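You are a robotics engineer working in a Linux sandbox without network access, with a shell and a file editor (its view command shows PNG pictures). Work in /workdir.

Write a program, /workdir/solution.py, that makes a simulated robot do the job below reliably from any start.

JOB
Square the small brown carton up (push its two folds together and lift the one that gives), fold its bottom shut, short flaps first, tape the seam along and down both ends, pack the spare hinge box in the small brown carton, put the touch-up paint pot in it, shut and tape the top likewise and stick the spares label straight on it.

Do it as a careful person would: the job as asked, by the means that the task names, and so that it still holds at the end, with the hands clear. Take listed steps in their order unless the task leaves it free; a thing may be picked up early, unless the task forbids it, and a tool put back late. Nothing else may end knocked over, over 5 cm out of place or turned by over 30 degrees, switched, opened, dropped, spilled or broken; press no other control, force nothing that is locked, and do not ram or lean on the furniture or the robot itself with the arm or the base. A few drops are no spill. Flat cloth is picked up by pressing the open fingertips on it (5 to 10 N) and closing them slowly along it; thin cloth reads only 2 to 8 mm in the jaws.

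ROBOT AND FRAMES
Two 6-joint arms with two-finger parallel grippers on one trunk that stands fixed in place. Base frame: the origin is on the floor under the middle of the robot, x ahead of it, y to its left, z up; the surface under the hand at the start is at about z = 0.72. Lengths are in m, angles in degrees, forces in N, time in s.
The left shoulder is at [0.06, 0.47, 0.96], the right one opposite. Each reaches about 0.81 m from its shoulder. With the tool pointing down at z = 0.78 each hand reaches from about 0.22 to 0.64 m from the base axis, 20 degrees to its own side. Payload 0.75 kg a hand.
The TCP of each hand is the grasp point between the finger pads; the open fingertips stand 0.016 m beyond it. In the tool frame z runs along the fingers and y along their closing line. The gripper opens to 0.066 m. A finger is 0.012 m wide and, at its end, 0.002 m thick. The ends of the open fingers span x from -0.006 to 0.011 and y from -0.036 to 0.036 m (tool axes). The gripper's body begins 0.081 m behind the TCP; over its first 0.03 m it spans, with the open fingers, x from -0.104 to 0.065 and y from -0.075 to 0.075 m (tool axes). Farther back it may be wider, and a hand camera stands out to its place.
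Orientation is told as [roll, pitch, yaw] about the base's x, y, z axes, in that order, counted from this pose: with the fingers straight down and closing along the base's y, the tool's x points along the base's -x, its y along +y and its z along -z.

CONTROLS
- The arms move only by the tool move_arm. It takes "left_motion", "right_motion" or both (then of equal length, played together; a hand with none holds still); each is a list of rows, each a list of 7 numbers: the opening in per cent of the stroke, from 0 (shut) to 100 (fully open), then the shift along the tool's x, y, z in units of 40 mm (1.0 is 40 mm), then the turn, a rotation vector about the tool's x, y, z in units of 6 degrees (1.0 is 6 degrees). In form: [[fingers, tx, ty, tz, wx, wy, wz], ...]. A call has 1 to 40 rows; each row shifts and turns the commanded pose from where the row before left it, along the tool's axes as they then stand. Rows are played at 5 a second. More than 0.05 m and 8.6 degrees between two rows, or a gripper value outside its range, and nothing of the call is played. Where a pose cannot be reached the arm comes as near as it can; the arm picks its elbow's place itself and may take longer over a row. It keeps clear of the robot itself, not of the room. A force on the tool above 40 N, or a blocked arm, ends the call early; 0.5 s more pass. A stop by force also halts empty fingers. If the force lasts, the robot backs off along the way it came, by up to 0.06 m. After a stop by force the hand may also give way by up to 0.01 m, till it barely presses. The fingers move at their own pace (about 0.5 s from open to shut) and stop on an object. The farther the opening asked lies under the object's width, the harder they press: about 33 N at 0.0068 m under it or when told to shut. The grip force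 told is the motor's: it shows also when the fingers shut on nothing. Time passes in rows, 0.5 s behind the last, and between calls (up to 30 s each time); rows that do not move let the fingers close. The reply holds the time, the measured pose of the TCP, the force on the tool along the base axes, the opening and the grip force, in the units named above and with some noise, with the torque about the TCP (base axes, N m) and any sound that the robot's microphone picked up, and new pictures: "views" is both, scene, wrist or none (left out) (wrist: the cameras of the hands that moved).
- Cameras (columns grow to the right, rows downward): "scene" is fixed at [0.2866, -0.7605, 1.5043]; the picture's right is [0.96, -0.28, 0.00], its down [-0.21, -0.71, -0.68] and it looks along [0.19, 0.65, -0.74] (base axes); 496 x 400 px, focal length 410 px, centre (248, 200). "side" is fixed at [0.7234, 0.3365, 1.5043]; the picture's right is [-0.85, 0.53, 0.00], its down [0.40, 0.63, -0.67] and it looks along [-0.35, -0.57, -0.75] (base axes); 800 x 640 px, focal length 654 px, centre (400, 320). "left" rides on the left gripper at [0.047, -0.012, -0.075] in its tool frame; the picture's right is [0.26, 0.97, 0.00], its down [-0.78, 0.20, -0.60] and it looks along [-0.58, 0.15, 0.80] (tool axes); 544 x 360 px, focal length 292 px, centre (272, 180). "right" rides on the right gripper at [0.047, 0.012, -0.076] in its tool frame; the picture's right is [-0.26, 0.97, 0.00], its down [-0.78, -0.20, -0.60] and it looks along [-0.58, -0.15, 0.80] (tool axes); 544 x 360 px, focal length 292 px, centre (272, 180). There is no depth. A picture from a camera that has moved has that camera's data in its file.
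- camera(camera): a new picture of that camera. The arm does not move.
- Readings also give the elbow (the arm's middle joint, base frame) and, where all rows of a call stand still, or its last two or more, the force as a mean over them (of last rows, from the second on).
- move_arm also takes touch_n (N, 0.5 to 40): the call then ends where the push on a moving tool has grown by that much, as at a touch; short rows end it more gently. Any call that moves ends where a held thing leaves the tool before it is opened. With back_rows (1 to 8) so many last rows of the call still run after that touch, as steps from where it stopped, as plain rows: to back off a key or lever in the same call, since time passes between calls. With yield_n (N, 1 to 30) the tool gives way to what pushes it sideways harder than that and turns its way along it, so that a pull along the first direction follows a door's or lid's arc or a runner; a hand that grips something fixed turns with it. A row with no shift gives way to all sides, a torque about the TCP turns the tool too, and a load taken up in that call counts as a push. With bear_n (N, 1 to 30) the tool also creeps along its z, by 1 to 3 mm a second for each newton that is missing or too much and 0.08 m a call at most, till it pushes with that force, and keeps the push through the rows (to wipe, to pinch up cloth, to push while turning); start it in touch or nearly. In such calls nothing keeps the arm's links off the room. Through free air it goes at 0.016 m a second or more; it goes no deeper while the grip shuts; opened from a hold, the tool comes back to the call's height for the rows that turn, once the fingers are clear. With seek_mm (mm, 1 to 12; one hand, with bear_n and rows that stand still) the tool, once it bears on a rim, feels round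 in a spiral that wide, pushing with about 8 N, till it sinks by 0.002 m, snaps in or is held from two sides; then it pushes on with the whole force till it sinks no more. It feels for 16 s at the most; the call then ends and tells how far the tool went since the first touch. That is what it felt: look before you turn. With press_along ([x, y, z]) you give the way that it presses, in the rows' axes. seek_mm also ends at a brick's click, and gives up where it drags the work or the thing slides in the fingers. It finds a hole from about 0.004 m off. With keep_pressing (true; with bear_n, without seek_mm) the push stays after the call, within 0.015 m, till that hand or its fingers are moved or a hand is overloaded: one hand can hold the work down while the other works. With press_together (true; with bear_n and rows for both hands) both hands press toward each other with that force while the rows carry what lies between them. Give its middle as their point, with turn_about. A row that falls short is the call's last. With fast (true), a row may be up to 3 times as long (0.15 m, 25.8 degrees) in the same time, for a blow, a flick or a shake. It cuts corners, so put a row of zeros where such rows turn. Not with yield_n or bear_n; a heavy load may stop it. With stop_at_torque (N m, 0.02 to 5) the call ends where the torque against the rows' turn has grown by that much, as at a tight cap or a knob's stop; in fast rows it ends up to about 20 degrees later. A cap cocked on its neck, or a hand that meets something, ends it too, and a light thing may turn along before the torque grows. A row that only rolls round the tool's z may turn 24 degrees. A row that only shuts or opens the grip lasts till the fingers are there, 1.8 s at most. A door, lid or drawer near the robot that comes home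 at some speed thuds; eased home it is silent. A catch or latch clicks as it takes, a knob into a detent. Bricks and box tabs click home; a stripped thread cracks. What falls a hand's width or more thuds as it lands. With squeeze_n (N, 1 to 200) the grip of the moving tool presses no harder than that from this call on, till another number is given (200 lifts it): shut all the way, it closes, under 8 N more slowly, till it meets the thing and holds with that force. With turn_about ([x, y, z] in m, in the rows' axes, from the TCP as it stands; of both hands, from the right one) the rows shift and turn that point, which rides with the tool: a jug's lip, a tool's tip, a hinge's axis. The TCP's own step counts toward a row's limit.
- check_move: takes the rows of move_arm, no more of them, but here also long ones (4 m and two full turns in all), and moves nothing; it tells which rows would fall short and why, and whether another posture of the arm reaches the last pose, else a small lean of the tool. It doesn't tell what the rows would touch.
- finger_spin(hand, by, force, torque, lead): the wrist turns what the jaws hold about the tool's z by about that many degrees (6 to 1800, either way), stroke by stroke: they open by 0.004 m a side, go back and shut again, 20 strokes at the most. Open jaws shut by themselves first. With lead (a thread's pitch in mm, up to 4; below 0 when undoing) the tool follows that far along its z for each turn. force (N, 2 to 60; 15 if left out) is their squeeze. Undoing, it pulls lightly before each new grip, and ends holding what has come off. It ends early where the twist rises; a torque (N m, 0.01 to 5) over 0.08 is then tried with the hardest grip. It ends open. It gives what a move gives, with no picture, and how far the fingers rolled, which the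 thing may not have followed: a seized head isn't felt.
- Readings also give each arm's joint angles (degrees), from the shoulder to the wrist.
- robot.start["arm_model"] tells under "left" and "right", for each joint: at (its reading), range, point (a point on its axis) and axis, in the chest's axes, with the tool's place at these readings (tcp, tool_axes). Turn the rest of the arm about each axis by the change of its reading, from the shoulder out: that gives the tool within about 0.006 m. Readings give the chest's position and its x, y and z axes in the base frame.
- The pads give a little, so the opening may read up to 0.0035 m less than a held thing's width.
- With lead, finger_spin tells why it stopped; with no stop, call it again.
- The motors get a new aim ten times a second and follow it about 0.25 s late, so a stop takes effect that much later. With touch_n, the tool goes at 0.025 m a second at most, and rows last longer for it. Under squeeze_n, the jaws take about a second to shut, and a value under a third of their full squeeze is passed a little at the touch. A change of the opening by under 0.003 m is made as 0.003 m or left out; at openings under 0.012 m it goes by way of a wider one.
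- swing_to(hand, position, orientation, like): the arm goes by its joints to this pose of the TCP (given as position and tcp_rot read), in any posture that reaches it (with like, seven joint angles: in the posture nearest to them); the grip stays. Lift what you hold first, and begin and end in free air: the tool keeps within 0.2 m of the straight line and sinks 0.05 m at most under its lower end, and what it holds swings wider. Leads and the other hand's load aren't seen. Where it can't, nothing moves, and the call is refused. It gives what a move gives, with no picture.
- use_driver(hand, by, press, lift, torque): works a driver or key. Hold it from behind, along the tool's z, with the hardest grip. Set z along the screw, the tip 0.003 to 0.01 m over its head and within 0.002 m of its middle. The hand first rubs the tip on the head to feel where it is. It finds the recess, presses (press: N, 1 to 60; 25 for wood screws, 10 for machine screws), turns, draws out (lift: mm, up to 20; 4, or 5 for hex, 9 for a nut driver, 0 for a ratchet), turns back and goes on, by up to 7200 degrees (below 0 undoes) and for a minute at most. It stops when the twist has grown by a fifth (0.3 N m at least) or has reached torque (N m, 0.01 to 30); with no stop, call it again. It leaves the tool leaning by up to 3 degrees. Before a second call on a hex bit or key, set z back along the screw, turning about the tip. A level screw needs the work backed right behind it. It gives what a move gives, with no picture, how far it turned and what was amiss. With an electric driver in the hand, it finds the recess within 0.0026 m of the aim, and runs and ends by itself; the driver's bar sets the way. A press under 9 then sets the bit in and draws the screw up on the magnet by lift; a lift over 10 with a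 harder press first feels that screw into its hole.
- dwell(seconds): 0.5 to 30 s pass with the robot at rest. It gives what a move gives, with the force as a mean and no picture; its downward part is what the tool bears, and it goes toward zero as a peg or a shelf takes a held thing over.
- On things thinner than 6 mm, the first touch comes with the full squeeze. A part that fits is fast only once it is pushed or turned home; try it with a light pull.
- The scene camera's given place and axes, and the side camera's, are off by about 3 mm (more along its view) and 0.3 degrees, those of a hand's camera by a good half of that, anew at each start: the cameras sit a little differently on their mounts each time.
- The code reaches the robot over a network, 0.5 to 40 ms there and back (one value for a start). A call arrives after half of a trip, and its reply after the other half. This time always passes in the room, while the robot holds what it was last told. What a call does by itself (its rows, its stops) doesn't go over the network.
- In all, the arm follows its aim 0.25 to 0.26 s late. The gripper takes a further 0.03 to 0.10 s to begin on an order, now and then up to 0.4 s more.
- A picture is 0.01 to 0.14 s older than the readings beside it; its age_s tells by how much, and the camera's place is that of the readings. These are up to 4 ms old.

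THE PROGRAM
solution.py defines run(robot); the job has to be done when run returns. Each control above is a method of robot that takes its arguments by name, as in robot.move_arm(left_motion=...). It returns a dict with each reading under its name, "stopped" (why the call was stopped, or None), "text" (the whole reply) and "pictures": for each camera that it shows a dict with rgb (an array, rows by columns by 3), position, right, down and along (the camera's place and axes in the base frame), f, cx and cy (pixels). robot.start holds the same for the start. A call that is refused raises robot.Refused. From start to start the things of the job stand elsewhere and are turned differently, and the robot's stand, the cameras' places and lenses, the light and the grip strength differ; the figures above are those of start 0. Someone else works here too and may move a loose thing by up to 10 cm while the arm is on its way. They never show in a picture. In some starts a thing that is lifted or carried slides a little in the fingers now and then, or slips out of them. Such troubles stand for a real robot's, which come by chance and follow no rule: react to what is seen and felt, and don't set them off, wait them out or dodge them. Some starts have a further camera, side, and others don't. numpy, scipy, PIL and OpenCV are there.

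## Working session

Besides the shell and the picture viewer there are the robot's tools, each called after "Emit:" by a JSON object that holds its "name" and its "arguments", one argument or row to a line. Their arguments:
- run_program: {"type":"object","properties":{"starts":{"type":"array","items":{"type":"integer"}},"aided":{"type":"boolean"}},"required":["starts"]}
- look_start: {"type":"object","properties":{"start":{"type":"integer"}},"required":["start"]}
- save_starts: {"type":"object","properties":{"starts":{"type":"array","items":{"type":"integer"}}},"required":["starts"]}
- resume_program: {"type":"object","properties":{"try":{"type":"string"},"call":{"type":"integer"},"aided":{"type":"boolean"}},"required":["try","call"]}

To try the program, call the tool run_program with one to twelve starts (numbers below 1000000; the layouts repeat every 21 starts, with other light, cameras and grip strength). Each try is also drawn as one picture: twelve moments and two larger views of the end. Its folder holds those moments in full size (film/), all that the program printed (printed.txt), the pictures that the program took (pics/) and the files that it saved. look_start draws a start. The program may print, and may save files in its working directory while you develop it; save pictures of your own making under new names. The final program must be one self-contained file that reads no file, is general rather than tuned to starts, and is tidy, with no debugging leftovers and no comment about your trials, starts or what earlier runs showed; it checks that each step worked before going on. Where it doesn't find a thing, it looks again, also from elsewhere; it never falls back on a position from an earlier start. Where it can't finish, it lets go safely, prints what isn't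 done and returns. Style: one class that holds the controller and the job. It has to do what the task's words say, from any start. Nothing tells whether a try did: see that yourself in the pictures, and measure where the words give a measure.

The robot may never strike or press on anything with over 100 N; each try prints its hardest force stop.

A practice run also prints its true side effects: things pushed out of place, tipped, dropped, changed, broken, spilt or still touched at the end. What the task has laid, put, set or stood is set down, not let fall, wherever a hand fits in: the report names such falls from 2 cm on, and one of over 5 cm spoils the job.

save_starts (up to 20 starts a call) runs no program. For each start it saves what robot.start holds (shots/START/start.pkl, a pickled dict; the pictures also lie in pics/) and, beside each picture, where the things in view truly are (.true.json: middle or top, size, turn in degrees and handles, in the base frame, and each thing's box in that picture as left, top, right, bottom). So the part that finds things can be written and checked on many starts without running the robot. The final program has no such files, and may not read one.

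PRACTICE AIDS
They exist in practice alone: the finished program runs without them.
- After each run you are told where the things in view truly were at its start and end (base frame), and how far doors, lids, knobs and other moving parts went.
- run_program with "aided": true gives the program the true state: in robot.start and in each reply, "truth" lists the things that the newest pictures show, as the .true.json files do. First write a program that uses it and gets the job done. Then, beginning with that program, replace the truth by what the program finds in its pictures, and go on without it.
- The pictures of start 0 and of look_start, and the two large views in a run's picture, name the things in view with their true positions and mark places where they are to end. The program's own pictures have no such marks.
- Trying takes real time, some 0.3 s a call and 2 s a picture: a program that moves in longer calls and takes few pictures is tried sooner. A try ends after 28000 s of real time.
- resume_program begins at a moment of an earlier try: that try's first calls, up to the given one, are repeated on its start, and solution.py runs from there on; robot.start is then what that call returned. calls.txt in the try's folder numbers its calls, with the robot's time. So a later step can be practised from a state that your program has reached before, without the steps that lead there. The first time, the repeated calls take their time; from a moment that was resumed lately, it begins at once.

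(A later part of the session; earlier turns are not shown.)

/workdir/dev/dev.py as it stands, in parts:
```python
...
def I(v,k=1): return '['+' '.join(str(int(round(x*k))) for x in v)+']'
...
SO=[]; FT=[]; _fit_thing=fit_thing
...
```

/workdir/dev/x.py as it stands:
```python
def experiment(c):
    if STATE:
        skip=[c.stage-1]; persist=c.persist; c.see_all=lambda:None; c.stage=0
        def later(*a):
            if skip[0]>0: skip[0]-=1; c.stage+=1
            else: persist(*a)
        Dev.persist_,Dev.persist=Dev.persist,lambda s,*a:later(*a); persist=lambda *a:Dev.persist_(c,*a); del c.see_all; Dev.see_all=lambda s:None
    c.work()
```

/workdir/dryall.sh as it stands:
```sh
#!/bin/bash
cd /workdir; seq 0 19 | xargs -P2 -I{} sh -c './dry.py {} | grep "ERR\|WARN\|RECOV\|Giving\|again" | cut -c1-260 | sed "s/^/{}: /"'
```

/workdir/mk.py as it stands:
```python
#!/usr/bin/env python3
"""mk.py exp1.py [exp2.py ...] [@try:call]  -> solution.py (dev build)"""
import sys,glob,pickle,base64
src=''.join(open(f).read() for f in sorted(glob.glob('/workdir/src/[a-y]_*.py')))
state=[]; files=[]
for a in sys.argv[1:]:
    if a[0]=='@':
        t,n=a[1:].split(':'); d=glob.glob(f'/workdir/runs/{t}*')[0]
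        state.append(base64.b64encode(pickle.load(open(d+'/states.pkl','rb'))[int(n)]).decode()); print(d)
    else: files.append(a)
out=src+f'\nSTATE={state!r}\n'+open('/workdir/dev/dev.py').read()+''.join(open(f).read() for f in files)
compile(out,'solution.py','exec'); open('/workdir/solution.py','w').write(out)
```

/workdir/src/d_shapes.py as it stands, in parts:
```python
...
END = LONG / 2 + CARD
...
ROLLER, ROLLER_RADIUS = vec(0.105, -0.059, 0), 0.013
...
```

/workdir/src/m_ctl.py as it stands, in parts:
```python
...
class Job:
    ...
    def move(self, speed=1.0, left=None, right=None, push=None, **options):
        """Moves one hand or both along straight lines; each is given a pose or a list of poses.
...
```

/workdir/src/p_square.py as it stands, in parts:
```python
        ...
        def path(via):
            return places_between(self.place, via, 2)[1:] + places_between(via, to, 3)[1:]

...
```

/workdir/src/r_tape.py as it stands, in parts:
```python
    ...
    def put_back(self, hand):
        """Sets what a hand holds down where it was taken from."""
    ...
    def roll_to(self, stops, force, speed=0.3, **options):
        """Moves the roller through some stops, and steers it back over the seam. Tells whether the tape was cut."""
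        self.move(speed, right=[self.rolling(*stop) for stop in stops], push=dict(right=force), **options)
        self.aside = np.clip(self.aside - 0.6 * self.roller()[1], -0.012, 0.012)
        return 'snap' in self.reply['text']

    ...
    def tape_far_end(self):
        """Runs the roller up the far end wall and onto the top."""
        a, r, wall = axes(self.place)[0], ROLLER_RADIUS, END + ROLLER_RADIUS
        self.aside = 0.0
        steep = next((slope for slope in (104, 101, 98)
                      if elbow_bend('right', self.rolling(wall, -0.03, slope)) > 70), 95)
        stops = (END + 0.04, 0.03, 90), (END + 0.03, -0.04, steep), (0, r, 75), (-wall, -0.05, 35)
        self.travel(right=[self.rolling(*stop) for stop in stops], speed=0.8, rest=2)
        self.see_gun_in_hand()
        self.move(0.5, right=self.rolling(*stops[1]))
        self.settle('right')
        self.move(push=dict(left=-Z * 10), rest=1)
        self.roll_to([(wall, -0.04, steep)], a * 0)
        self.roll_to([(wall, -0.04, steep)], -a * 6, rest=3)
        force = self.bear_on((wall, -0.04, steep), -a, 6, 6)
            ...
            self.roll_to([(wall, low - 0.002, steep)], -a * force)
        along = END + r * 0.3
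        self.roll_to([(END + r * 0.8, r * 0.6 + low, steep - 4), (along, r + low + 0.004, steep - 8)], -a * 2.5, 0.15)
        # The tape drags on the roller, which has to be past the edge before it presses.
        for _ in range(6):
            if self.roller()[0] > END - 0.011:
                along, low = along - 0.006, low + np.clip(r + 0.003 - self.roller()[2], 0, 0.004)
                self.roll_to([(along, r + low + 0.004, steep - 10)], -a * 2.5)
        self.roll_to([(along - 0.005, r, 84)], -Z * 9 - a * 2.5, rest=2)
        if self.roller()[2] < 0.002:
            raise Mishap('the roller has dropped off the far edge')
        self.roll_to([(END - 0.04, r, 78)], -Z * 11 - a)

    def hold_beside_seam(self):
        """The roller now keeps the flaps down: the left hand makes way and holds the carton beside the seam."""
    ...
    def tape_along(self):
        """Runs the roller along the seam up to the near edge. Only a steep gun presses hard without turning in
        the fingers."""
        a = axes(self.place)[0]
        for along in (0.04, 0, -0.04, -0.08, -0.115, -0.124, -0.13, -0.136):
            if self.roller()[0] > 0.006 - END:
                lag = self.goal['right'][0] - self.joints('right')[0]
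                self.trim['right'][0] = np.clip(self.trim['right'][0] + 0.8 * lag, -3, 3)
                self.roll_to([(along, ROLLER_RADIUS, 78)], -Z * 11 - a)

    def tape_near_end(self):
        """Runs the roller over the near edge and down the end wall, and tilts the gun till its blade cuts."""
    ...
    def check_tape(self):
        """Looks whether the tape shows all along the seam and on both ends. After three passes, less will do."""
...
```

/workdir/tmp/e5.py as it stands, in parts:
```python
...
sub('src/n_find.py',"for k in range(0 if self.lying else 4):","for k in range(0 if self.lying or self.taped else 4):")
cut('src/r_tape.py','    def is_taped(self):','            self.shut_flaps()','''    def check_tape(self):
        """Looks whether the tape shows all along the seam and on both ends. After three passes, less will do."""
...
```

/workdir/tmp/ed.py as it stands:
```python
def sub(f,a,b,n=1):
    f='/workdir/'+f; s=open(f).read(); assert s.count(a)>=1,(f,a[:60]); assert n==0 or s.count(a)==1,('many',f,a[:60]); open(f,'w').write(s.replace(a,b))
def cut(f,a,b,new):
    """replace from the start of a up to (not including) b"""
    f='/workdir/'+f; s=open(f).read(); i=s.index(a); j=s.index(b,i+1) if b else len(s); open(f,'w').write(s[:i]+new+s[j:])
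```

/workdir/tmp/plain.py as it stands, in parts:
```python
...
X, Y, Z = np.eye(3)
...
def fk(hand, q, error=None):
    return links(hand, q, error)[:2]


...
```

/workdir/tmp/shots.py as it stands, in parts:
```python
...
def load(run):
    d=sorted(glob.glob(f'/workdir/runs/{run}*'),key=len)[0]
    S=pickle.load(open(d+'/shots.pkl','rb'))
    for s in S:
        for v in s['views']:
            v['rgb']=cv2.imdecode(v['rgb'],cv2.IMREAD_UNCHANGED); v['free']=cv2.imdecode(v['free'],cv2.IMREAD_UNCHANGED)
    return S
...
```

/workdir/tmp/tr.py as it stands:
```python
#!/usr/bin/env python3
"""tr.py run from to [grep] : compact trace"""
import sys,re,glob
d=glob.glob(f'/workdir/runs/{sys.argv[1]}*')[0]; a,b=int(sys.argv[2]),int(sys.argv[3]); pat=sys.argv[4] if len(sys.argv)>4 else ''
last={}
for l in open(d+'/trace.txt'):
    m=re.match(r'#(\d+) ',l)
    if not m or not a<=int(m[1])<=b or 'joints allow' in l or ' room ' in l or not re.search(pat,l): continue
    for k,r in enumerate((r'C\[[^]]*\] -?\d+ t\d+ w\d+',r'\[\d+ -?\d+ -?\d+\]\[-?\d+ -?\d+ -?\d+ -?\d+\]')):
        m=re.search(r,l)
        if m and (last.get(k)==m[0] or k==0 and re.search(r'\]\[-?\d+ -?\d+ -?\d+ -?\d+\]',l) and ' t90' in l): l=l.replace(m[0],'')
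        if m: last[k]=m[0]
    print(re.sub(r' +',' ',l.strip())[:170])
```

```bash
cd /workdir && cat > tmp/ta.py <<'E'
import re,glob,sys
for pat in sys.argv[1:]:
  for f in sorted(glob.glob(f'runs/{pat}*/trace.txt')):
    passes=[]; 
    for l in open(f):
        m=re.search(r'(tape_\w+):\d+.*roller\[(\S+) (\S+) (\S+)\] GAM(\S+) m\[(\S+) (\S+) (\S+)\] F(\S+) Z(\S+)/\S+ B(\S+)',l)
        if not m: continue
        k=m[1]; v=list(map(float,m.groups()[1:]))
        if k=='tape_far_end' and (not passes or passes[-1]['tape_along']): passes.append(dict(tape_far_end=[],tape_along=[],tape_near_end=[]))
        passes[-1][k].append(v)
    out=[]
    for p in passes:
        A=p['tape_along']; N=p['tape_near_end'][:-1]; F=p['tape_far_end']
        if not A or not N: continue
        out.append(f"far{max(v[0]-v[4] for v in F if v[2]<0):3.0f} lag{max(v[0]-v[4] for v in A):3.0f} B{min(v[9] for v in A):.0f} Z{max(v[8] for v in A):2.0f} y{max(abs(v[1]) for v in A):2.0f} near{min(v[0]-v[4] for v in N):4.0f} y{max(abs(v[1]) for v in N):2.0f} dG{A[0][3]-min(v[3] for v in N):2.0f}")
    print(f.split('/')[1][9:].ljust(4),' | '.join(out))
E
python3 tmp/ta.py 084 085 088 089
```

```text
1    far 11 lag  2 B74 Z13 y29 near -13 y24 dG 3 | far 10 lag  1 B73 Z11 y24 near -28 y17 dG 5 | far  9 lag  7 B75 Z10 y 3 near -11 y 8 dG 1 | far  8 lag  2 B75 Z13 y 8 near -14 y 7 dG 2
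11   far  7 lag  8 B75 Z 8 y 5 near -14 y 7 dG 1 | far  7 lag  4 B75 Z13 y 5 near -13 y 8 dG 1
15   far 10 lag  6 B76 Z10 y 9 near -10 y 6 dG 3 | far 11 lag  3 B76 Z16 y 5 near -13 y 7 dG 1
16   far 20 lag 20 B69 Z11 y 6 near -16 y11 dG 2 | far 21 lag 23 B68 Z12 y 7 near -13 y 8 dG 1
17   far  9 lag  5 B76 Z16 y 6 near -15 y 6 dG 1 | far 12 lag  6 B76 Z16 y 3 near -10 y 8 dG-1
7    far 17 lag 11 B72 Z18 y 8 near -19 y10 dG 5 | far 20 lag 14 B72 Z14 y 4 near -13 y 8 dG 0
105  far 11 lag  7 B76 Z15 y 4 near -15 y 8 dG 2 | far 10 lag  3 B76 Z19 y 4 near -13 y 8 dG 1
128  far 10 lag  7 B75 Z18 y 8 near -11 y10 dG 1 | far 11 lag  4 B77 Z15 y 3 near -10 y 6 dG 1
150  far 10 lag 12 B70 Z18 y 3 near -22 y 4 dG 1 | far 20 lag 23 B68 Z26 y 3 near -20 y 6 dG 1
18   far  9 lag  8 B76 Z12 y 5 near  -9 y 9 dG 2 | far 14 lag  5 B76 Z14 y 8 near -11 y19 dG 2
19   far 12 lag  6 B74 Z14 y11 near -12 y13 dG 3 | far 12 lag  7 B75 Z16 y 3 near -11 y 8 dG 1
20   far  6 lag -1 B76 Z10 y 8 near -14 y 4 dG 2 | far 13 lag  6 B76 Z14 y 7 near -10 y15 dG 1
211  far 13 lag  9 B74 Z12 y 4 near -12 y 8 dG 2 | far 12 lag  6 B74 Z15 y 3 near -13 y 9 dG 0
233  far  9 lag  4 B76 Z16 y 9 near -12 y 8 dG 1 | far 10 lag  8 B74 Z19 y11 near -14 y13 dG 1
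276  far  9 lag  6 B74 Z18 y 7 near -16 y 8 dG 1 | far 15 lag  8 B73 Z23 y 8 near -20 y14 dG 3
319  far 10 lag  8 B74 Z 9 y 6 near -11 y 7 dG 4 | far 12 lag  5 B76 Z12 y 1 near -12 y 5 dG 1
341  far 15 lag  6 B75 Z15 y 6 near -12 y 8 dG 2 | far 14 lag  5 B75 Z17 y 4 near -12 y 6 dG 1
363  far 13 lag  8 B75 Z12 y 5 near -10 y 7 dG 2 | far 14 lag  6 B76 Z14 y 5 near -10 y 5 dG 0
406  far 16 lag 14 B72 Z20 y 1 near -13 y 9 dG 2 | far 12 lag 10 B74 Z17 y 3 near -10 y10 dG 0
428  far  9 lag  6 B76 Z19 y 5 near -12 y 7 dG 1 | far 12 lag 10 B74 Z24 y 1 near  -8 y 7 dG 0
233  far  7 lag  6 B75 Z16 y 8 near -13 y 9 dG 2 | far 11 lag  5 B75 Z20 y 2 near -12 y 5 dG 1
450  far 10 lag  3 B75 Z19 y11 near -12 y12 dG 2 | far 13 lag  8 B74 Z19 y 3 near -12 y 6 dG 1
472  far 11 lag  2 B74 Z12 y 5 near -17 y14 dG 2 | far 17 lag  4 B75 Z16 y 4 near -13 y 3 dG 1
494  far 13 lag  3 B76 Z10 y 4 near -10 y12 dG 3 | far  9 lag  4 B75 Z17 y 7 near  -9 y10 dG 1
516  far  9 lag  4 B75 Z13 y 5 near -12 y 8 dG 3 | far 11 lag  5 B76 Z13 y 5 near -12 y 6 dG 1
538  far 10 lag  6 B75 Z17 y 5 near -14 y 8 dG 3 | far 12 lag  9 B73 Z20 y 9 near -13 y12 dG 2
560  far  8 lag  6 B75 Z14 y 3 near -11 y 9 dG 2 | far 13 lag  4 B76 Z14 y 5 near -11 y12 dG 0
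582  far 23 lag 18 B71 Z16 y 7 near -17 y 6 dG 2 | far 27 lag 25 B66 Z21 y34 near -75 y94 dG34 | far 17 lag  6 B74 Z19 y 6 near -20 y10 dG 2
```

```bash
cd /workdir && grep -n "gun in hand" runs/089_start582/trace.txt runs/085_start150/trace.txt runs/084_start16/trace.txt | cut -c1-90; python3 - <<'E'
import sys; sys.path.insert(0,'tmp')
from ed import *
sub('src/r_tape.py','(0, r, 75), (-wall, -0.05, 35)','(0, r, 85), (-wall, -0.05, 35)')
sub('src/r_tape.py','self.roll_to([(along - 0.005, r, 84)]','self.roll_to([(along - 0.005, r, 88)]')
sub('src/r_tape.py','self.roll_to([(END - 0.04, r, 78)]','self.roll_to([(END - 0.04, r, 88)]')
sub('src/r_tape.py','self.roll_to([(along, ROLLER_RADIUS, 78)]','self.roll_to([(along, ROLLER_RADIUS, 88)]')
E
cat > dev/x5.py <<'E'
def experiment(c):
    c.passes+=1
    c.tape_far_end(); c.hold_beside_seam(); c.tape_along(); c.tape_near_end(); c.put_back('right'); c.check_tape(); print('TAPED',c.taped,I(SO[-12:],100))
E
ls runs | grep "start150\|start16$"
```

```text
runs/089_start582/trace.txt:171:#193 gun in hand [-82 -24 -10] 50.7 true [-78 -26 -6] 51.3
runs/089_start582/trace.txt:174:#199 gun in hand [-81 -27 -9] 51.7 true [-82 -26 -10] 51.5
runs/089_start582/trace.txt:433:#461 gun in hand [-82 -24 -10] 50.5 true [-79 -26 -7] 50.8
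runs/089_start582/trace.txt:436:#468 gun in hand [-81 -27 -11] 51.2 true [-82 -27 -11] 50.
runs/089_start582/trace.txt:522:#541 gun in hand [-82 -24 -9] 50.6 true [-78 -25 -5] 51.5 
runs/089_start582/trace.txt:525:#548 gun in hand [-81 -27 -10] 51.5 true [-81 -26 -9] 51.8
runs/085_start150/trace.txt:175:#209 gun in hand [-82 -25 -9] 51.1 true [-79 -28 -6] 51.6 
runs/085_start150/trace.txt:178:#215 gun in hand [-77 -27 -8] 51.6 true [-79 -24 -5] 52.0 
runs/085_start150/trace.txt:415:#448 gun in hand [-82 -25 -10] 50.6 true [-85 -27 -7] 51.3
runs/085_start150/trace.txt:418:#454 gun in hand [-83 -27 -9] 51.1 true [-86 -24 -7] 51.4 
runs/084_start16/trace.txt:175:#200 gun in hand [-78 -24 -9] 51.1 true [-89 -26 -11] 50.8 
runs/084_start16/trace.txt:178:#206 gun in hand [-83 -27 -9] 51.1 true [-84 -28 -3] 50.6 r
runs/084_start16/trace.txt:414:#444 gun in hand [-76 -24 -9] 50.6 true [-88 -26 -11] 50.8 
runs/084_start16/trace.txt:417:#450 gun in hand [-79 -27 -11] 50.8 true [-81 -28 -3] 50.3 
008_start16
084_start16
085_start150
```

```bash
cd /workdir && ./mk.py dev/x5.py @089_start582:461 @085_start150:448 @084_start16:444
```

```text
/workdir/runs/089_start582
/workdir/runs/085_start150
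/workdir/runs/084_start16
```

Emit:
{"name": "resume_program", "arguments": {
  "try": "089_start582",
  "call": 461,
  "aided": true
}}

```text
start 582: the program ran to its end; ended at 979 s after 56 calls; force stops 0; side effects: none; picture: runs/090_start582/film.png
truly, at the start (base frame, m): small brown carton middle [0.417, -0.101, 0.722], turned -82.0 degrees; spare hinge box middle [0.427, -0.437, 0.741], turned -19.0 degrees; small brown carton inside top [0.373, -0.107, 0.808], turned -82.0 degrees; touch-up paint pot middle [0.597, -0.444, 0.748], turned -98.0 degrees; spares label middle [0.539, 0.149, 0.795], turned -75.0 degrees; small brown carton left bottom flap middle [0.323, -0.079, 0.729], turned to 0.0 degrees (shut 90.0, open 0.0); small brown carton left wall middle [0.412, -0.066, 0.729], turned to 2.0 degrees (shut 90.0, open 0.0); small brown carton front bottom flap middle [0.324, -0.114, 0.722], turned to 0.0 degrees (shut 90.0, open 0.0); small brown carton left top flap middle [0.502, -0.054, 0.729], turned to 0.0 degrees (shut 90.0, open 0.0); small brown carton right bottom flap middle [0.356, -0.317, 0.725], turned to -0.0 degrees (shut 90.0, open 0.0); small brown carton front top flap middle [0.51, -0.089, 0.722], turned to 0.0 degrees (shut 90.0, open 0.0); small brown carton back bottom flap middle [0.347, -0.282, 0.732], turned to 0.0 degrees (shut 90.0, open 0.0); label feeder middle [0.564, 0.156, 0.757], turned -75.0 degrees; small brown carton back wall middle [0.44, -0.27, 0.732], turned to 178.0 degrees (shut 90.0, open 0.0); red tape gun middle [0.485, -0.564, 0.749], turned 2.0 degrees; small brown carton back top flap middle [0.533, -0.257, 0.732], turned to 0.0 degrees (shut 90.0, open 0.0)
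truly, at the end (base frame, m): small brown carton middle [0.349, -0.164, 0.772], turned 147.0 degrees; spare hinge box middle [0.37, -0.123, 0.744], turned -124.0 degrees; small brown carton inside top [0.396, -0.091, 0.728], turned 147.0 degrees; touch-up paint pot middle [0.415, -0.053, 0.751], turned -83.0 degrees; spares label middle [0.539, 0.149, 0.795], turned -75.0 degrees; small brown carton right top flap middle [0.328, -0.046, 0.818], turned to 91.5 degrees (shut 90.0, open 0.0); small brown carton right wall middle [0.291, -0.024, 0.772], turned to 87.8 degrees (shut 90.0, open 0.0); small brown carton left top flap middle [0.459, -0.133, 0.819], turned to 90.7 degrees (shut 90.0, open 0.0); small brown carton left wall middle [0.496, -0.155, 0.772], turned to 87.8 degrees (shut 90.0, open 0.0); small brown carton back top flap middle [0.414, -0.051, 0.823], turned to 90.3 degrees (shut 90.0, open 0.0); carton leaflet middle [0.761, -0.184, 0.853], turned -97.0 degrees; small brown carton front top flap middle [0.372, -0.128, 0.823], turned to 90.2 degrees (shut 90.0, open 0.0); small brown carton right bottom flap middle [0.328, -0.046, 0.726], turned to 90.1 degrees (shut 90.0, open 0.0); small brown carton back wall middle [0.438, -0.015, 0.772], turned to 92.2 degrees (shut 90.0, open 0.0); small brown carton left bottom flap middle [0.459, -0.134, 0.728], turned to 93.6 degrees (shut 90.0, open 0.0); small brown carton back bottom flap middle [0.414, -0.051, 0.722], turned to 90.0 degrees (shut 90.0, open 0.0)
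truly, parts that move: small brown carton left bottom flap turns from 90 (shut) to 0 (open) degrees: 0 at the start, 0 to 161.2 on the way, 93.6 at the end; small brown carton left wall turns from 90 (shut) to 0 (open) degrees: 2 at the start, 2 to 135 on the way, 87.8 at the end; small brown carton front bottom flap turns from 90 (shut) to 0 (open) degrees: 0 at the start, -1.5 to 90.5 on the way, 90 at the end; small brown carton left top flap turns from 90 (shut) to 0 (open) degrees: 0 at the start, -0.6 to 154.9 on the way, 90.7 at the end; small brown carton right bottom flap turns from 90 (shut) to 0 (open) degrees: -0 at the start, -0 to 157.3 on the way, 90.1 at the end; small brown carton front top flap turns from 90 (shut) to 0 (open) degrees: 0 at the start, -0.5 to 90.3 on the way, 90.2 at the end; small brown carton back bottom flap turns from 90 (shut) to 0 (open) degrees: 0 at the start, -1.6 to 90.4 on the way, 90 at the end; small brown carton back wall turns from 90 (shut) to 0 (open) degrees: 178 at the start, 45 to 178 on the way, 92.2 at the end
#468 gun in hand [-82 -27 -11] 51.1 true [-82 -26 -11] 50.4 roller err [0 0 -2]
TAPED True [94 94 91 88 92 86 89 80 86 78 86 72]
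```

```bash
cd /workdir && grep -v TEXT runs/090_start582/trace.txt | grep "tape_" | sed 's/C\[.*w88 //; s/\[[0-9 -]*\]\[90[0-9 ]*\]//' | cut -c1-130 | sed -n '3,34p'; python3 tmp/ta.py 090
```

```text
#469 tape_far_end:1913  R[2 1 9][-12 -3 -6]  roller[157 6 -32] GAM51 m[156 5 -31] F-0.3 Z1.3/-0 B79
#470 tape_far_end:1914  R[-1 1 0][0 0 -1]  roller[154 1 -40] GAM51 m[151 1 -40] F0.1 Z-0.1/-0 B79
#471 tape_far_end:1915 L[1 1 0][0 2 23]   roller[152 0 -41] GAM50 m[151 1 -40] F0.1 Z-0.1/-0 B79
#472 tape_far_end:1916  R[0 -2 -6][14 5 -5]  roller[137 -2 -46] GAM51 m[136 -3 -46] F0.7 Z-2.7/-0 B79
#473 tape_far_end:1917  R[-6 8 -3][3 -2 -4]  roller[136 6 -47] GAM51 m[123 4 -41] F4.6 Z1.5/-0 B82
#474 tape_far_end:1918  R[-11 9 -9][19 2 -5]  roller[136 -2 -56] GAM50 m[115 -2 -46] F5.8 Z2.6/-0 B83
#475 tape_far_end:1919  R[-10 9 -9][7 -2 -9]  roller[137 0 -18] GAM50 m[115 0 -7] F5.7 Z3.6/0 B83
#476 tape_far_end:1922  R[-11 9 -9][8 -1 -10]  roller[136 0 -10] GAM50 m[114 -1 0] F5.8 Z2.7/0 B83
#477 tape_far_end:1924  R[-7 8 -8][14 6 -3]  roller[113 2 15] GAM50 m[109 3 19] F0.6 Z5.3/0 B85
#478 tape_far_end:1930  R[-5 3 0][8 2 10]  roller[111 1 12] GAM50 m[112 1 14] F1.3 Z14.7/9 B90
#479 tape_far_end:1933  R[0 -5 1][7 1 14]  roller[87 -6 11] GAM50 m[87 -5 14] F2.1 Z9.6/11 B88
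#484 tape_along:1952  R[0 -2 1][7 3 13]  roller[42 -4 11] GAM50 m[41 0 14] F1.5 Z7.7/11 B87
#485 tape_along:1952  R[-2 -2 1][6 2 13]  roller[0 -2 11] GAM50 m[0 -1 14] F1.6 Z7.5/11 B88
#486 tape_along:1952  R[-3 -2 1][6 2 13]  roller[-41 -3 11] GAM50 m[-41 -1 14] F1.2 Z7.8/11 B88
#487 tape_along:1952  R[-3 -2 1][5 3 13]  roller[-81 -2 11] GAM50 m[-81 1 14] F1.0 Z10.8/11 B88
#488 tape_along:1952  R[-2 -1 1][3 2 11]  roller[-116 -3 11] GAM50 m[-116 1 13] F1.3 Z8.8/11 B88
#489 tape_along:1952  R[-5 -2 -3][-1 -1 5]  roller[-127 -5 8] GAM50 m[-126 -3 10] F0.8 Z7.5/11 B88
#490 tape_near_end:1957  R[-12 2 -6][0 -9 -3]  roller[-135 -4 -2] GAM49 m[-134 1 4] F-2.1 Z-1.9/2 B40
#491 tape_near_end:1958  R[-7 0 -4][0 -5 -2]  roller[-149 -7 -20] GAM49 m[-147 0 -15] F-1.1 Z0.3/3 B37
#492 tape_near_end:1966  R[1 -5 -4][-5 6 -4]  roller[-137 -9 -22] GAM48 m[-128 -2 -7] F-5.3 Z1.6/-0 B38
#493 tape_near_end:1967  R[2 -5 -3][-4 -9 -3]  roller[-138 -9 -23] GAM48 m[-128 -1 -7] F-5.7 Z1.4/-0 B39
#494 tape_near_end:1968  R[1 -7 -3][-6 3 1]  roller[-137 -11 -43] GAM48 m[-127 -3 -28] F-5.8 Z3.6/2 B38
#495 tape_near_end:1973  R[1 -7 -4][-6 0 2]  roller[-137 -11 -65] GAM48 m[-127 -2 -49] F-6.0 Z3.9/2 B38
#496 tape_near_end:1975  R[6 -8 -7][-4 14 -9]  roller[-140 -14 -68] GAM46 m[-121 0 -51] F-5.1 Z2.2/0 B48
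#497 tape_near_end:1975  R[3 -6 -2][-4 15 -6]  roller[-142 -14 -62] GAM46 m[-122 2 -46] F-5.1 Z5.5/0 B53
#498 tape_near_end:1975  R[0 -5 -1][-6 13 -5]  roller[-147 -14 -60] GAM46 m[-124 1 -46] F-5.9 Z6.4/-0 B58
#499 tape_near_end:1975  R[-2 -3 1][-6 13 -3]  roller[-149 -15 -57] GAM46 m[-127 1 -45] F-6.3 Z7.6/-0 B63
#500 tape_near_end:1975  R[-4 -1 4][-5 12 0]  roller[-153 -13 -52] GAM46 m[-130 3 -43] F-6.8 Z9.2/-0 B69
#501 tape_near_end:1977  R[0 0 -1][1 -11 -8]  roller[-202 -3 70] GAM48 m[-182 4 80] F-0.1 Z1.3/-0 B67
#502 tape_near_end:1979 L[0 -1 -3][7 -6 -4]   roller[-198 0 71] GAM49 m[-182 5 81] F-0.0 Z1.7/-0 B66
582  far 22 lag  1 B87 Z11 y 5 near -23 y15 dG 4
```

```bash
cd /workdir && grep "TEXT" runs/090_start582/trace.txt | cut -c1-70; for r in 088 089; do for f in runs/${r}_*/trace.txt; do echo -n "$(echo $f | cut -d_ -f2 | cut -d/ -f1): "; grep -A1 "TEXT tape_near_end.*snap" $f | grep -v TEXT | grep -o "tape_near_end:[0-9]*\|B[0-9]*$" | tr '\n' ' ' | sed 's/tape_near_end://g'; echo; done; done; grep -v TEXT runs/089_start582/trace.txt | grep "tape_near_end" | sed 's/C\[.*w88 //; s/\[[0-9 -]*\]\[90[0-9 ]*\]//' | cut -c1-130 | tail -13
```

```text
#474 TEXT tape_far_end:1918 heard: rip, snap, rip
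#475 TEXT tape_far_end:1919 heard: snap, rip
#478 TEXT tape_far_end:1930 heard: rip
#479 TEXT tape_far_end:1933 heard: rip
#484 TEXT tape_along:1952 heard: rip
#485 TEXT tape_along:1952 heard: rip
#486 TEXT tape_along:1952 heard: rip
#487 TEXT tape_along:1952 heard: rip
#488 TEXT tape_along:1952 heard: rip
#492 TEXT tape_near_end:1966 heard: rip
#494 TEXT tape_near_end:1968 heard: rip
#495 TEXT tape_near_end:1973 heard: snap, rip
#501 TEXT tape_near_end:1977 heard: snap
start211: 1970 B51 1968 B35 1970 B51 
start233: 1970 B51 1968 B36 1970 B51 
start276: 1970 B51 1968 B38 1970 B52 
start319: 1970 B51 1968 B36 1970 B50 
start341: 1970 B51 1968 B37 1970 B51 
start363: 1970 B51 1968 B36 1970 B51 
start406: 1970 B51 1968 B36 1970 B50 
start428: 1970 B50 1968 B36 1970 B52 
start233: 1975 B51 1973 B36 1975 B51 
start450: 1975 B51 1973 B36 1975 B51 
start472: 1975 B53 1973 B35 1975 B49 
start494: 1975 B51 1973 B34 1975 B50 
start516: 1975 B50 1973 B35 1975 B50 
start538: 1975 B52 1973 B37 1975 B51 
start560: 1975 B51 1973 B35 1975 B50 
start582: 1975 B52 1968 B35 1973 B37 1975 B53 
#504 tape_near_end:1975  R[24 -19 -4][-4 13 -5]  roller[-165 -93 -29] GAM15 m[-90 0 -48] F-6.4 Z13.1/0 B52
#505 tape_near_end:1977  R[1 -1 -1][0 -12 -7]  roller[-182 5 73] GAM49 m[-183 12 79] F-0.2 Z-1.5/-0 B61
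#506 tape_near_end:1979 L[1 1 -4][2 -1 -6]   roller[-181 7 73] GAM49 m[-184 13 79] F-0.2 Z-1.6/-0 B61
#574 tape_near_end:1957  R[-10 3 -1][1 -10 -4]  roller[-133 4 7] GAM51 m[-132 0 9] F-1.7 Z-0.7/2 B39
#575 tape_near_end:1958  R[-9 3 -3][2 -10 -3]  roller[-151 5 -16] GAM51 m[-151 0 -14] F-1.4 Z0.7/3 B35
#576 tape_near_end:1966  R[3 -2 -1][-3 2 -4]  roller[-137 2 -17] GAM51 m[-130 -1 -6] F-5.0 Z1.8/0 B36
#577 tape_near_end:1967  R[3 -2 0][-5 4 -4]  roller[-137 1 -16] GAM50 m[-128 -1 -4] F-5.6 Z3.2/0 B37
#578 tape_near_end:1968  R[3 -4 0][-6 2 1]  roller[-136 0 -38] GAM51 m[-127 -3 -24] F-5.5 Z4.9/2 B37
#579 tape_near_end:1973  R[4 -5 0][-5 2 0]  roller[-136 2 -58] GAM51 m[-126 -2 -45] F-5.6 Z4.9/2 B37
#580 tape_near_end:1975  R[6 -6 -4][-5 14 -9]  roller[-138 -1 -63] GAM50 m[-121 -1 -48] F-5.1 Z3.6/-0 B47
#581 tape_near_end:1975  R[6 -6 -3][-5 14 -8]  roller[-141 -2 -62] GAM49 m[-121 0 -48] F-5.0 Z4.1/-0 B53
#582 tape_near_end:1977  R[0 2 0][-1 3 -9]  roller[-203 10 72] GAM50 m[-183 9 81] F-0.2 Z1.2/-0 B66
#583 tape_near_end:1979 L[1 0 -4][1 -2 -5]   roller[-201 11 73] GAM50 m[-183 8 82] F-0.2 Z1.2/-0 B66
```

```bash
cd /workdir && cat tmp/tails.py | head -30
```

```text
#!/usr/bin/env python3
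"""tails.py run [n ...] : rectified near wall / top / far wall at each tape check"""
exec(open('/workdir/tmp/P.py').read())
import re,glob
def rect(v,origin,ex,ey,w,h,res=.001):
    u,vv=np.meshgrid(np.arange(w),np.arange(h))
    P=origin+u[...,None]*ex*res+vv[...,None]*ey*res
    px=project(v,P.reshape(-1,3)).reshape(h,w,2).astype(np.float32)
    return cv2.remap(v['rgb'],px,None,cv2.INTER_LINEAR)
rows=[]
for run in sys.argv[1:]:
    run,*ns=run.split(':')
    d=sorted(glob.glob(f'/workdir/runs/{run}*'),key=len)[0]
    checks={}
    for l in open(d+'/trace.txt'):
        m=re.match(r'#(\d+) tape (\S+) (\S+)',l)
        if m: checks.setdefault(int(m[1]),[]).append(m[3])
    for s in load(d.split('/')[-1]):
        if s['kind']=='carton' and s['n'] in checks and len(checks[s['n']])==12 and (not ns or str(s['n']) in ns):
            t=true_carton(s['T']); pl,rim=t['place'],t['rim']; a,b=axes(pl); ims=[]
            for origin,ex,ey,w,h,nrm in ((at(pl,-LONG/2-CARD,.06,rim+.01),-b,-Z,120,110,-a),(at(pl,-.135,.055,rim+.003),a,-b,270,110,Z),(at(pl,LONG/2+CARD,-.06,rim+.01),b,-Z,120,110,a)):
                c=origin+ex*w/2000+ey*h/2000
                v=max(s['views'],key=lambda v:nrm@unit(v['p']-c)/norm(v['p']-c))
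                ims.append(rect(v,origin,ex,ey,w,h))
            im=np.hstack(ims); im=np.clip(im*(150/np.percentile(im,80)),0,255).astype(np.uint8)
            cv2.putText(im,f"{run[4:]} #{s['n']} "+' '.join(checks[s['n']][i] for i in (0,10,11)),(125,12),0,.4,(255,255,255),1)
            rows.append(im)
if len(rows)%2: rows.append(rows[0]*0)
im=np.vstack([np.hstack(rows[i:i+2]) for i in range(0,len(rows),2)])
from PIL import Image
```

```bash
cd /workdir && python3 tmp/tails.py 090_start582 089_start582 089_start450 089_start560 && python3 -c "
from PIL import Image; print(Image.open('tmp/m.png').size)"
```

```text
(1428, 616)
```

View /workdir/tmp/m.png

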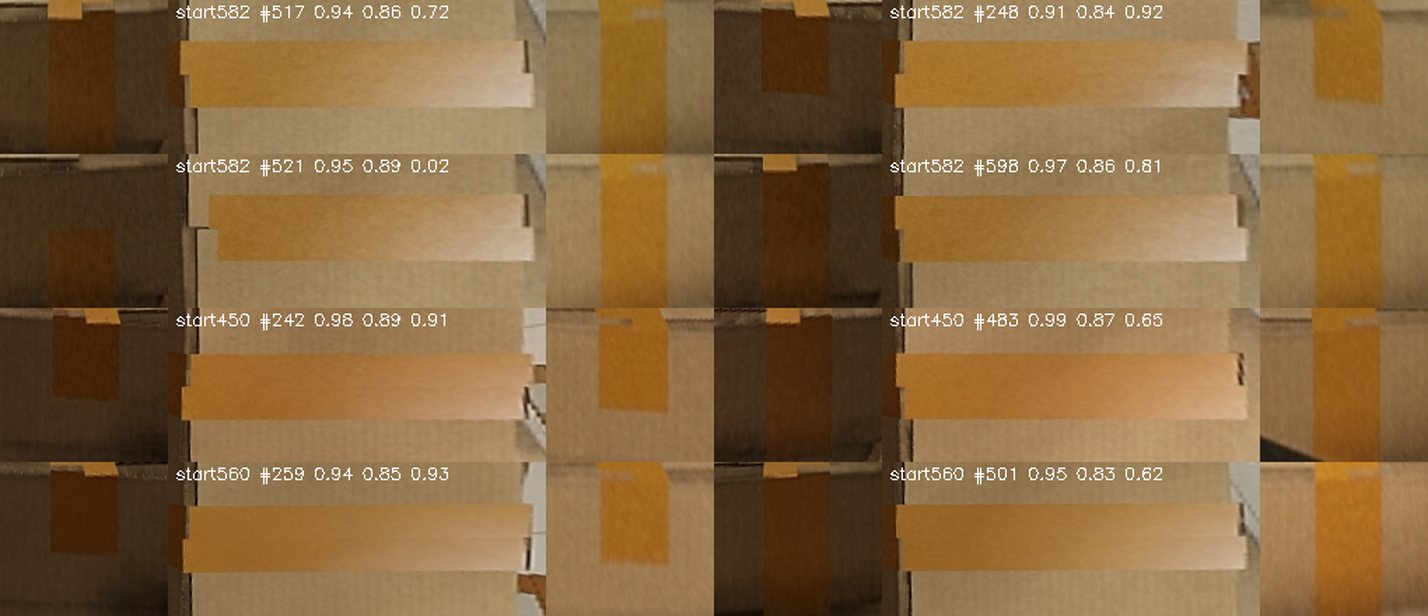

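```bash
cd /workdir && python3 - <<'E'
import sys; sys.path.insert(0,'tmp')
from ed import *
sub('src/r_tape.py','(0.04, 0, -0.04, -0.08, -0.115, -0.124, -0.13, -0.136)','(0.04, 0, -0.04, -0.08, -0.118, -0.123, -0.129, -0.136)')
E
python3 - <<'E'
import pickle,numpy as np,sys
np.set_printoptions(precision=3,suppress=True)
exec(open('/workdir/tmp/P.py').read())
for run,ns,name in (('089_start538',range(298,306),'spare hinge box'),('088_start363',range(349,354),'touch-up paint pot'),('089_start582',range(328,332),'touch-up paint pot')):
    S=pickle.load(open(f'/workdir/runs/{run}/states.pkl','rb'))
    for n in ns:
        d=pickle.loads(S[n]); t=d['T'][name]
        p,R=fk('right',d['goal']['right'],d['error']['right'][6:])
        print(run,n,np.array(t['centre']),t['yaw'],t['tilt'],'aim',p,R[:,2])
E
python3 tmp/tr.py 089_start538 299 305 | cut -c1-150;python3 tmp/tr.py 088_start363 350 353 | cut -c1-150;python3 tmp/tr.py 089_start582 329 331 | cut -c1-150
```

```text
089_start538 298 [ 0.497 -0.391  0.741] 3.0 0 aim [ 0.479 -0.389  0.856] [ 0.259  0.011 -0.966]
089_start538 299 [ 0.497 -0.391  0.741] 3.0 0 aim [ 0.479 -0.389  0.856] [ 0.259  0.011 -0.966]
089_start538 300 [ 0.455 -0.333  0.741] 11.0 0 aim [ 0.5   -0.388  0.759] [ 0.39   0.017 -0.921]
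089_start538 301 [ 0.451 -0.326  0.741] 16.0 0 aim [ 0.5   -0.388  0.759] [ 0.39   0.017 -0.921]
089_start538 302 [ 0.45  -0.326  0.741] 16.0 0 aim [ 0.5   -0.388  0.759] [ 0.39   0.017 -0.921]
089_start538 303 [ 0.45  -0.326  0.741] 16.0 0 aim [ 0.5   -0.388  0.759] [ 0.39   0.017 -0.921]
089_start538 304 [ 0.45  -0.326  0.741] 16.0 0 aim [ 0.5   -0.388  0.759] [ 0.39   0.017 -0.921]
089_start538 305 [ 0.45  -0.326  0.741] 16.0 0 aim [ 0.5   -0.388  0.759] [ 0.39   0.017 -0.921]
088_start363 349 [ 0.595 -0.399  0.748] -89.0 0 aim [ 0.569 -0.43   0.861] [ 0.332  0.332 -0.883]
088_start363 350 [ 0.595 -0.399  0.748] -89.0 0 aim [ 0.569 -0.43   0.861] [ 0.332  0.332 -0.883]
088_start363 351 [ 0.661 -0.433  0.748] -85.0 0 aim [ 0.596 -0.403  0.77 ] [ 0.332  0.332 -0.883]
088_start363 352 [ 0.661 -0.433  0.748] -85.0 0 aim [ 0.596 -0.403  0.77 ] [ 0.332  0.332 -0.883]
088_start363 353 [ 0.661 -0.433  0.748] -85.0 0 aim [ 0.596 -0.403  0.77 ] [ 0.332  0.332 -0.883]
089_start582 328 [ 0.597 -0.444  0.748] -98.0 0 aim [ 0.574 -0.469  0.861] [ 0.332  0.332 -0.883]
089_start582 329 [ 0.597 -0.444  0.748] -98.0 0 aim [ 0.574 -0.469  0.861] [ 0.332  0.332 -0.883]
089_start582 330 [ 0.642 -0.49   0.748] -96.0 0 aim [ 0.6   -0.443  0.77 ] [ 0.332  0.332 -0.883]
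089_start582 331 [ 0.642 -0.49   0.748] -96.0 0 aim [ 0.6   -0.443  0.77 ] [ 0.332  0.332 -0.883]
#299 still box 0.38 [3 3 0]
#300 grasp:2070 R[3 -4 3][-1 -3 11] [359 -86 -4][0 0 0 0]
#301 grasp:2073 R[-1 0 -3][1 0 6]
#302 grasp:2073 R[-3 0 -4][0 0 -6]
#303 grasp:2073 R[1 2 1][5 0 -6]
#304 grasp:2074 R[2 3 3][6 0 -4]
#304 RECOVER ['pack:2112', 'put_in:2134', 'grasp:2076']
#305 stay:1016 L[0 0 0][-1 2 -2]
#350 still pot 0.41 [1 -4 0]
#351 grasp:2065 R[-1 0 0][-7 0 3] [362 -82 -4][0 0 1 0]
#352 grasp:2069 R[2 0 0][-7 0 3]
#352 RECOVER ['pack:2107', 'put_in:2129', 'grasp:2071']
#353 stay:1010 L[0 0 0][-3 4 -4]
#329 still pot 0.34 [4 2 0]
#330 grasp:2070 R[12 -4 22][-9 -1 19] [362 -86 -4][0 0 1 0]
#330 RECOVER ['pack:2112', 'put_in:2134', 'grasp:2072']
#331 stay:1016 L[0 0 0][-1 2 -3]
```

```bash
cd /workdir
./mk.py dev/x.py && timeout 570 ./dryall.sh
```

```text
(no output)
```

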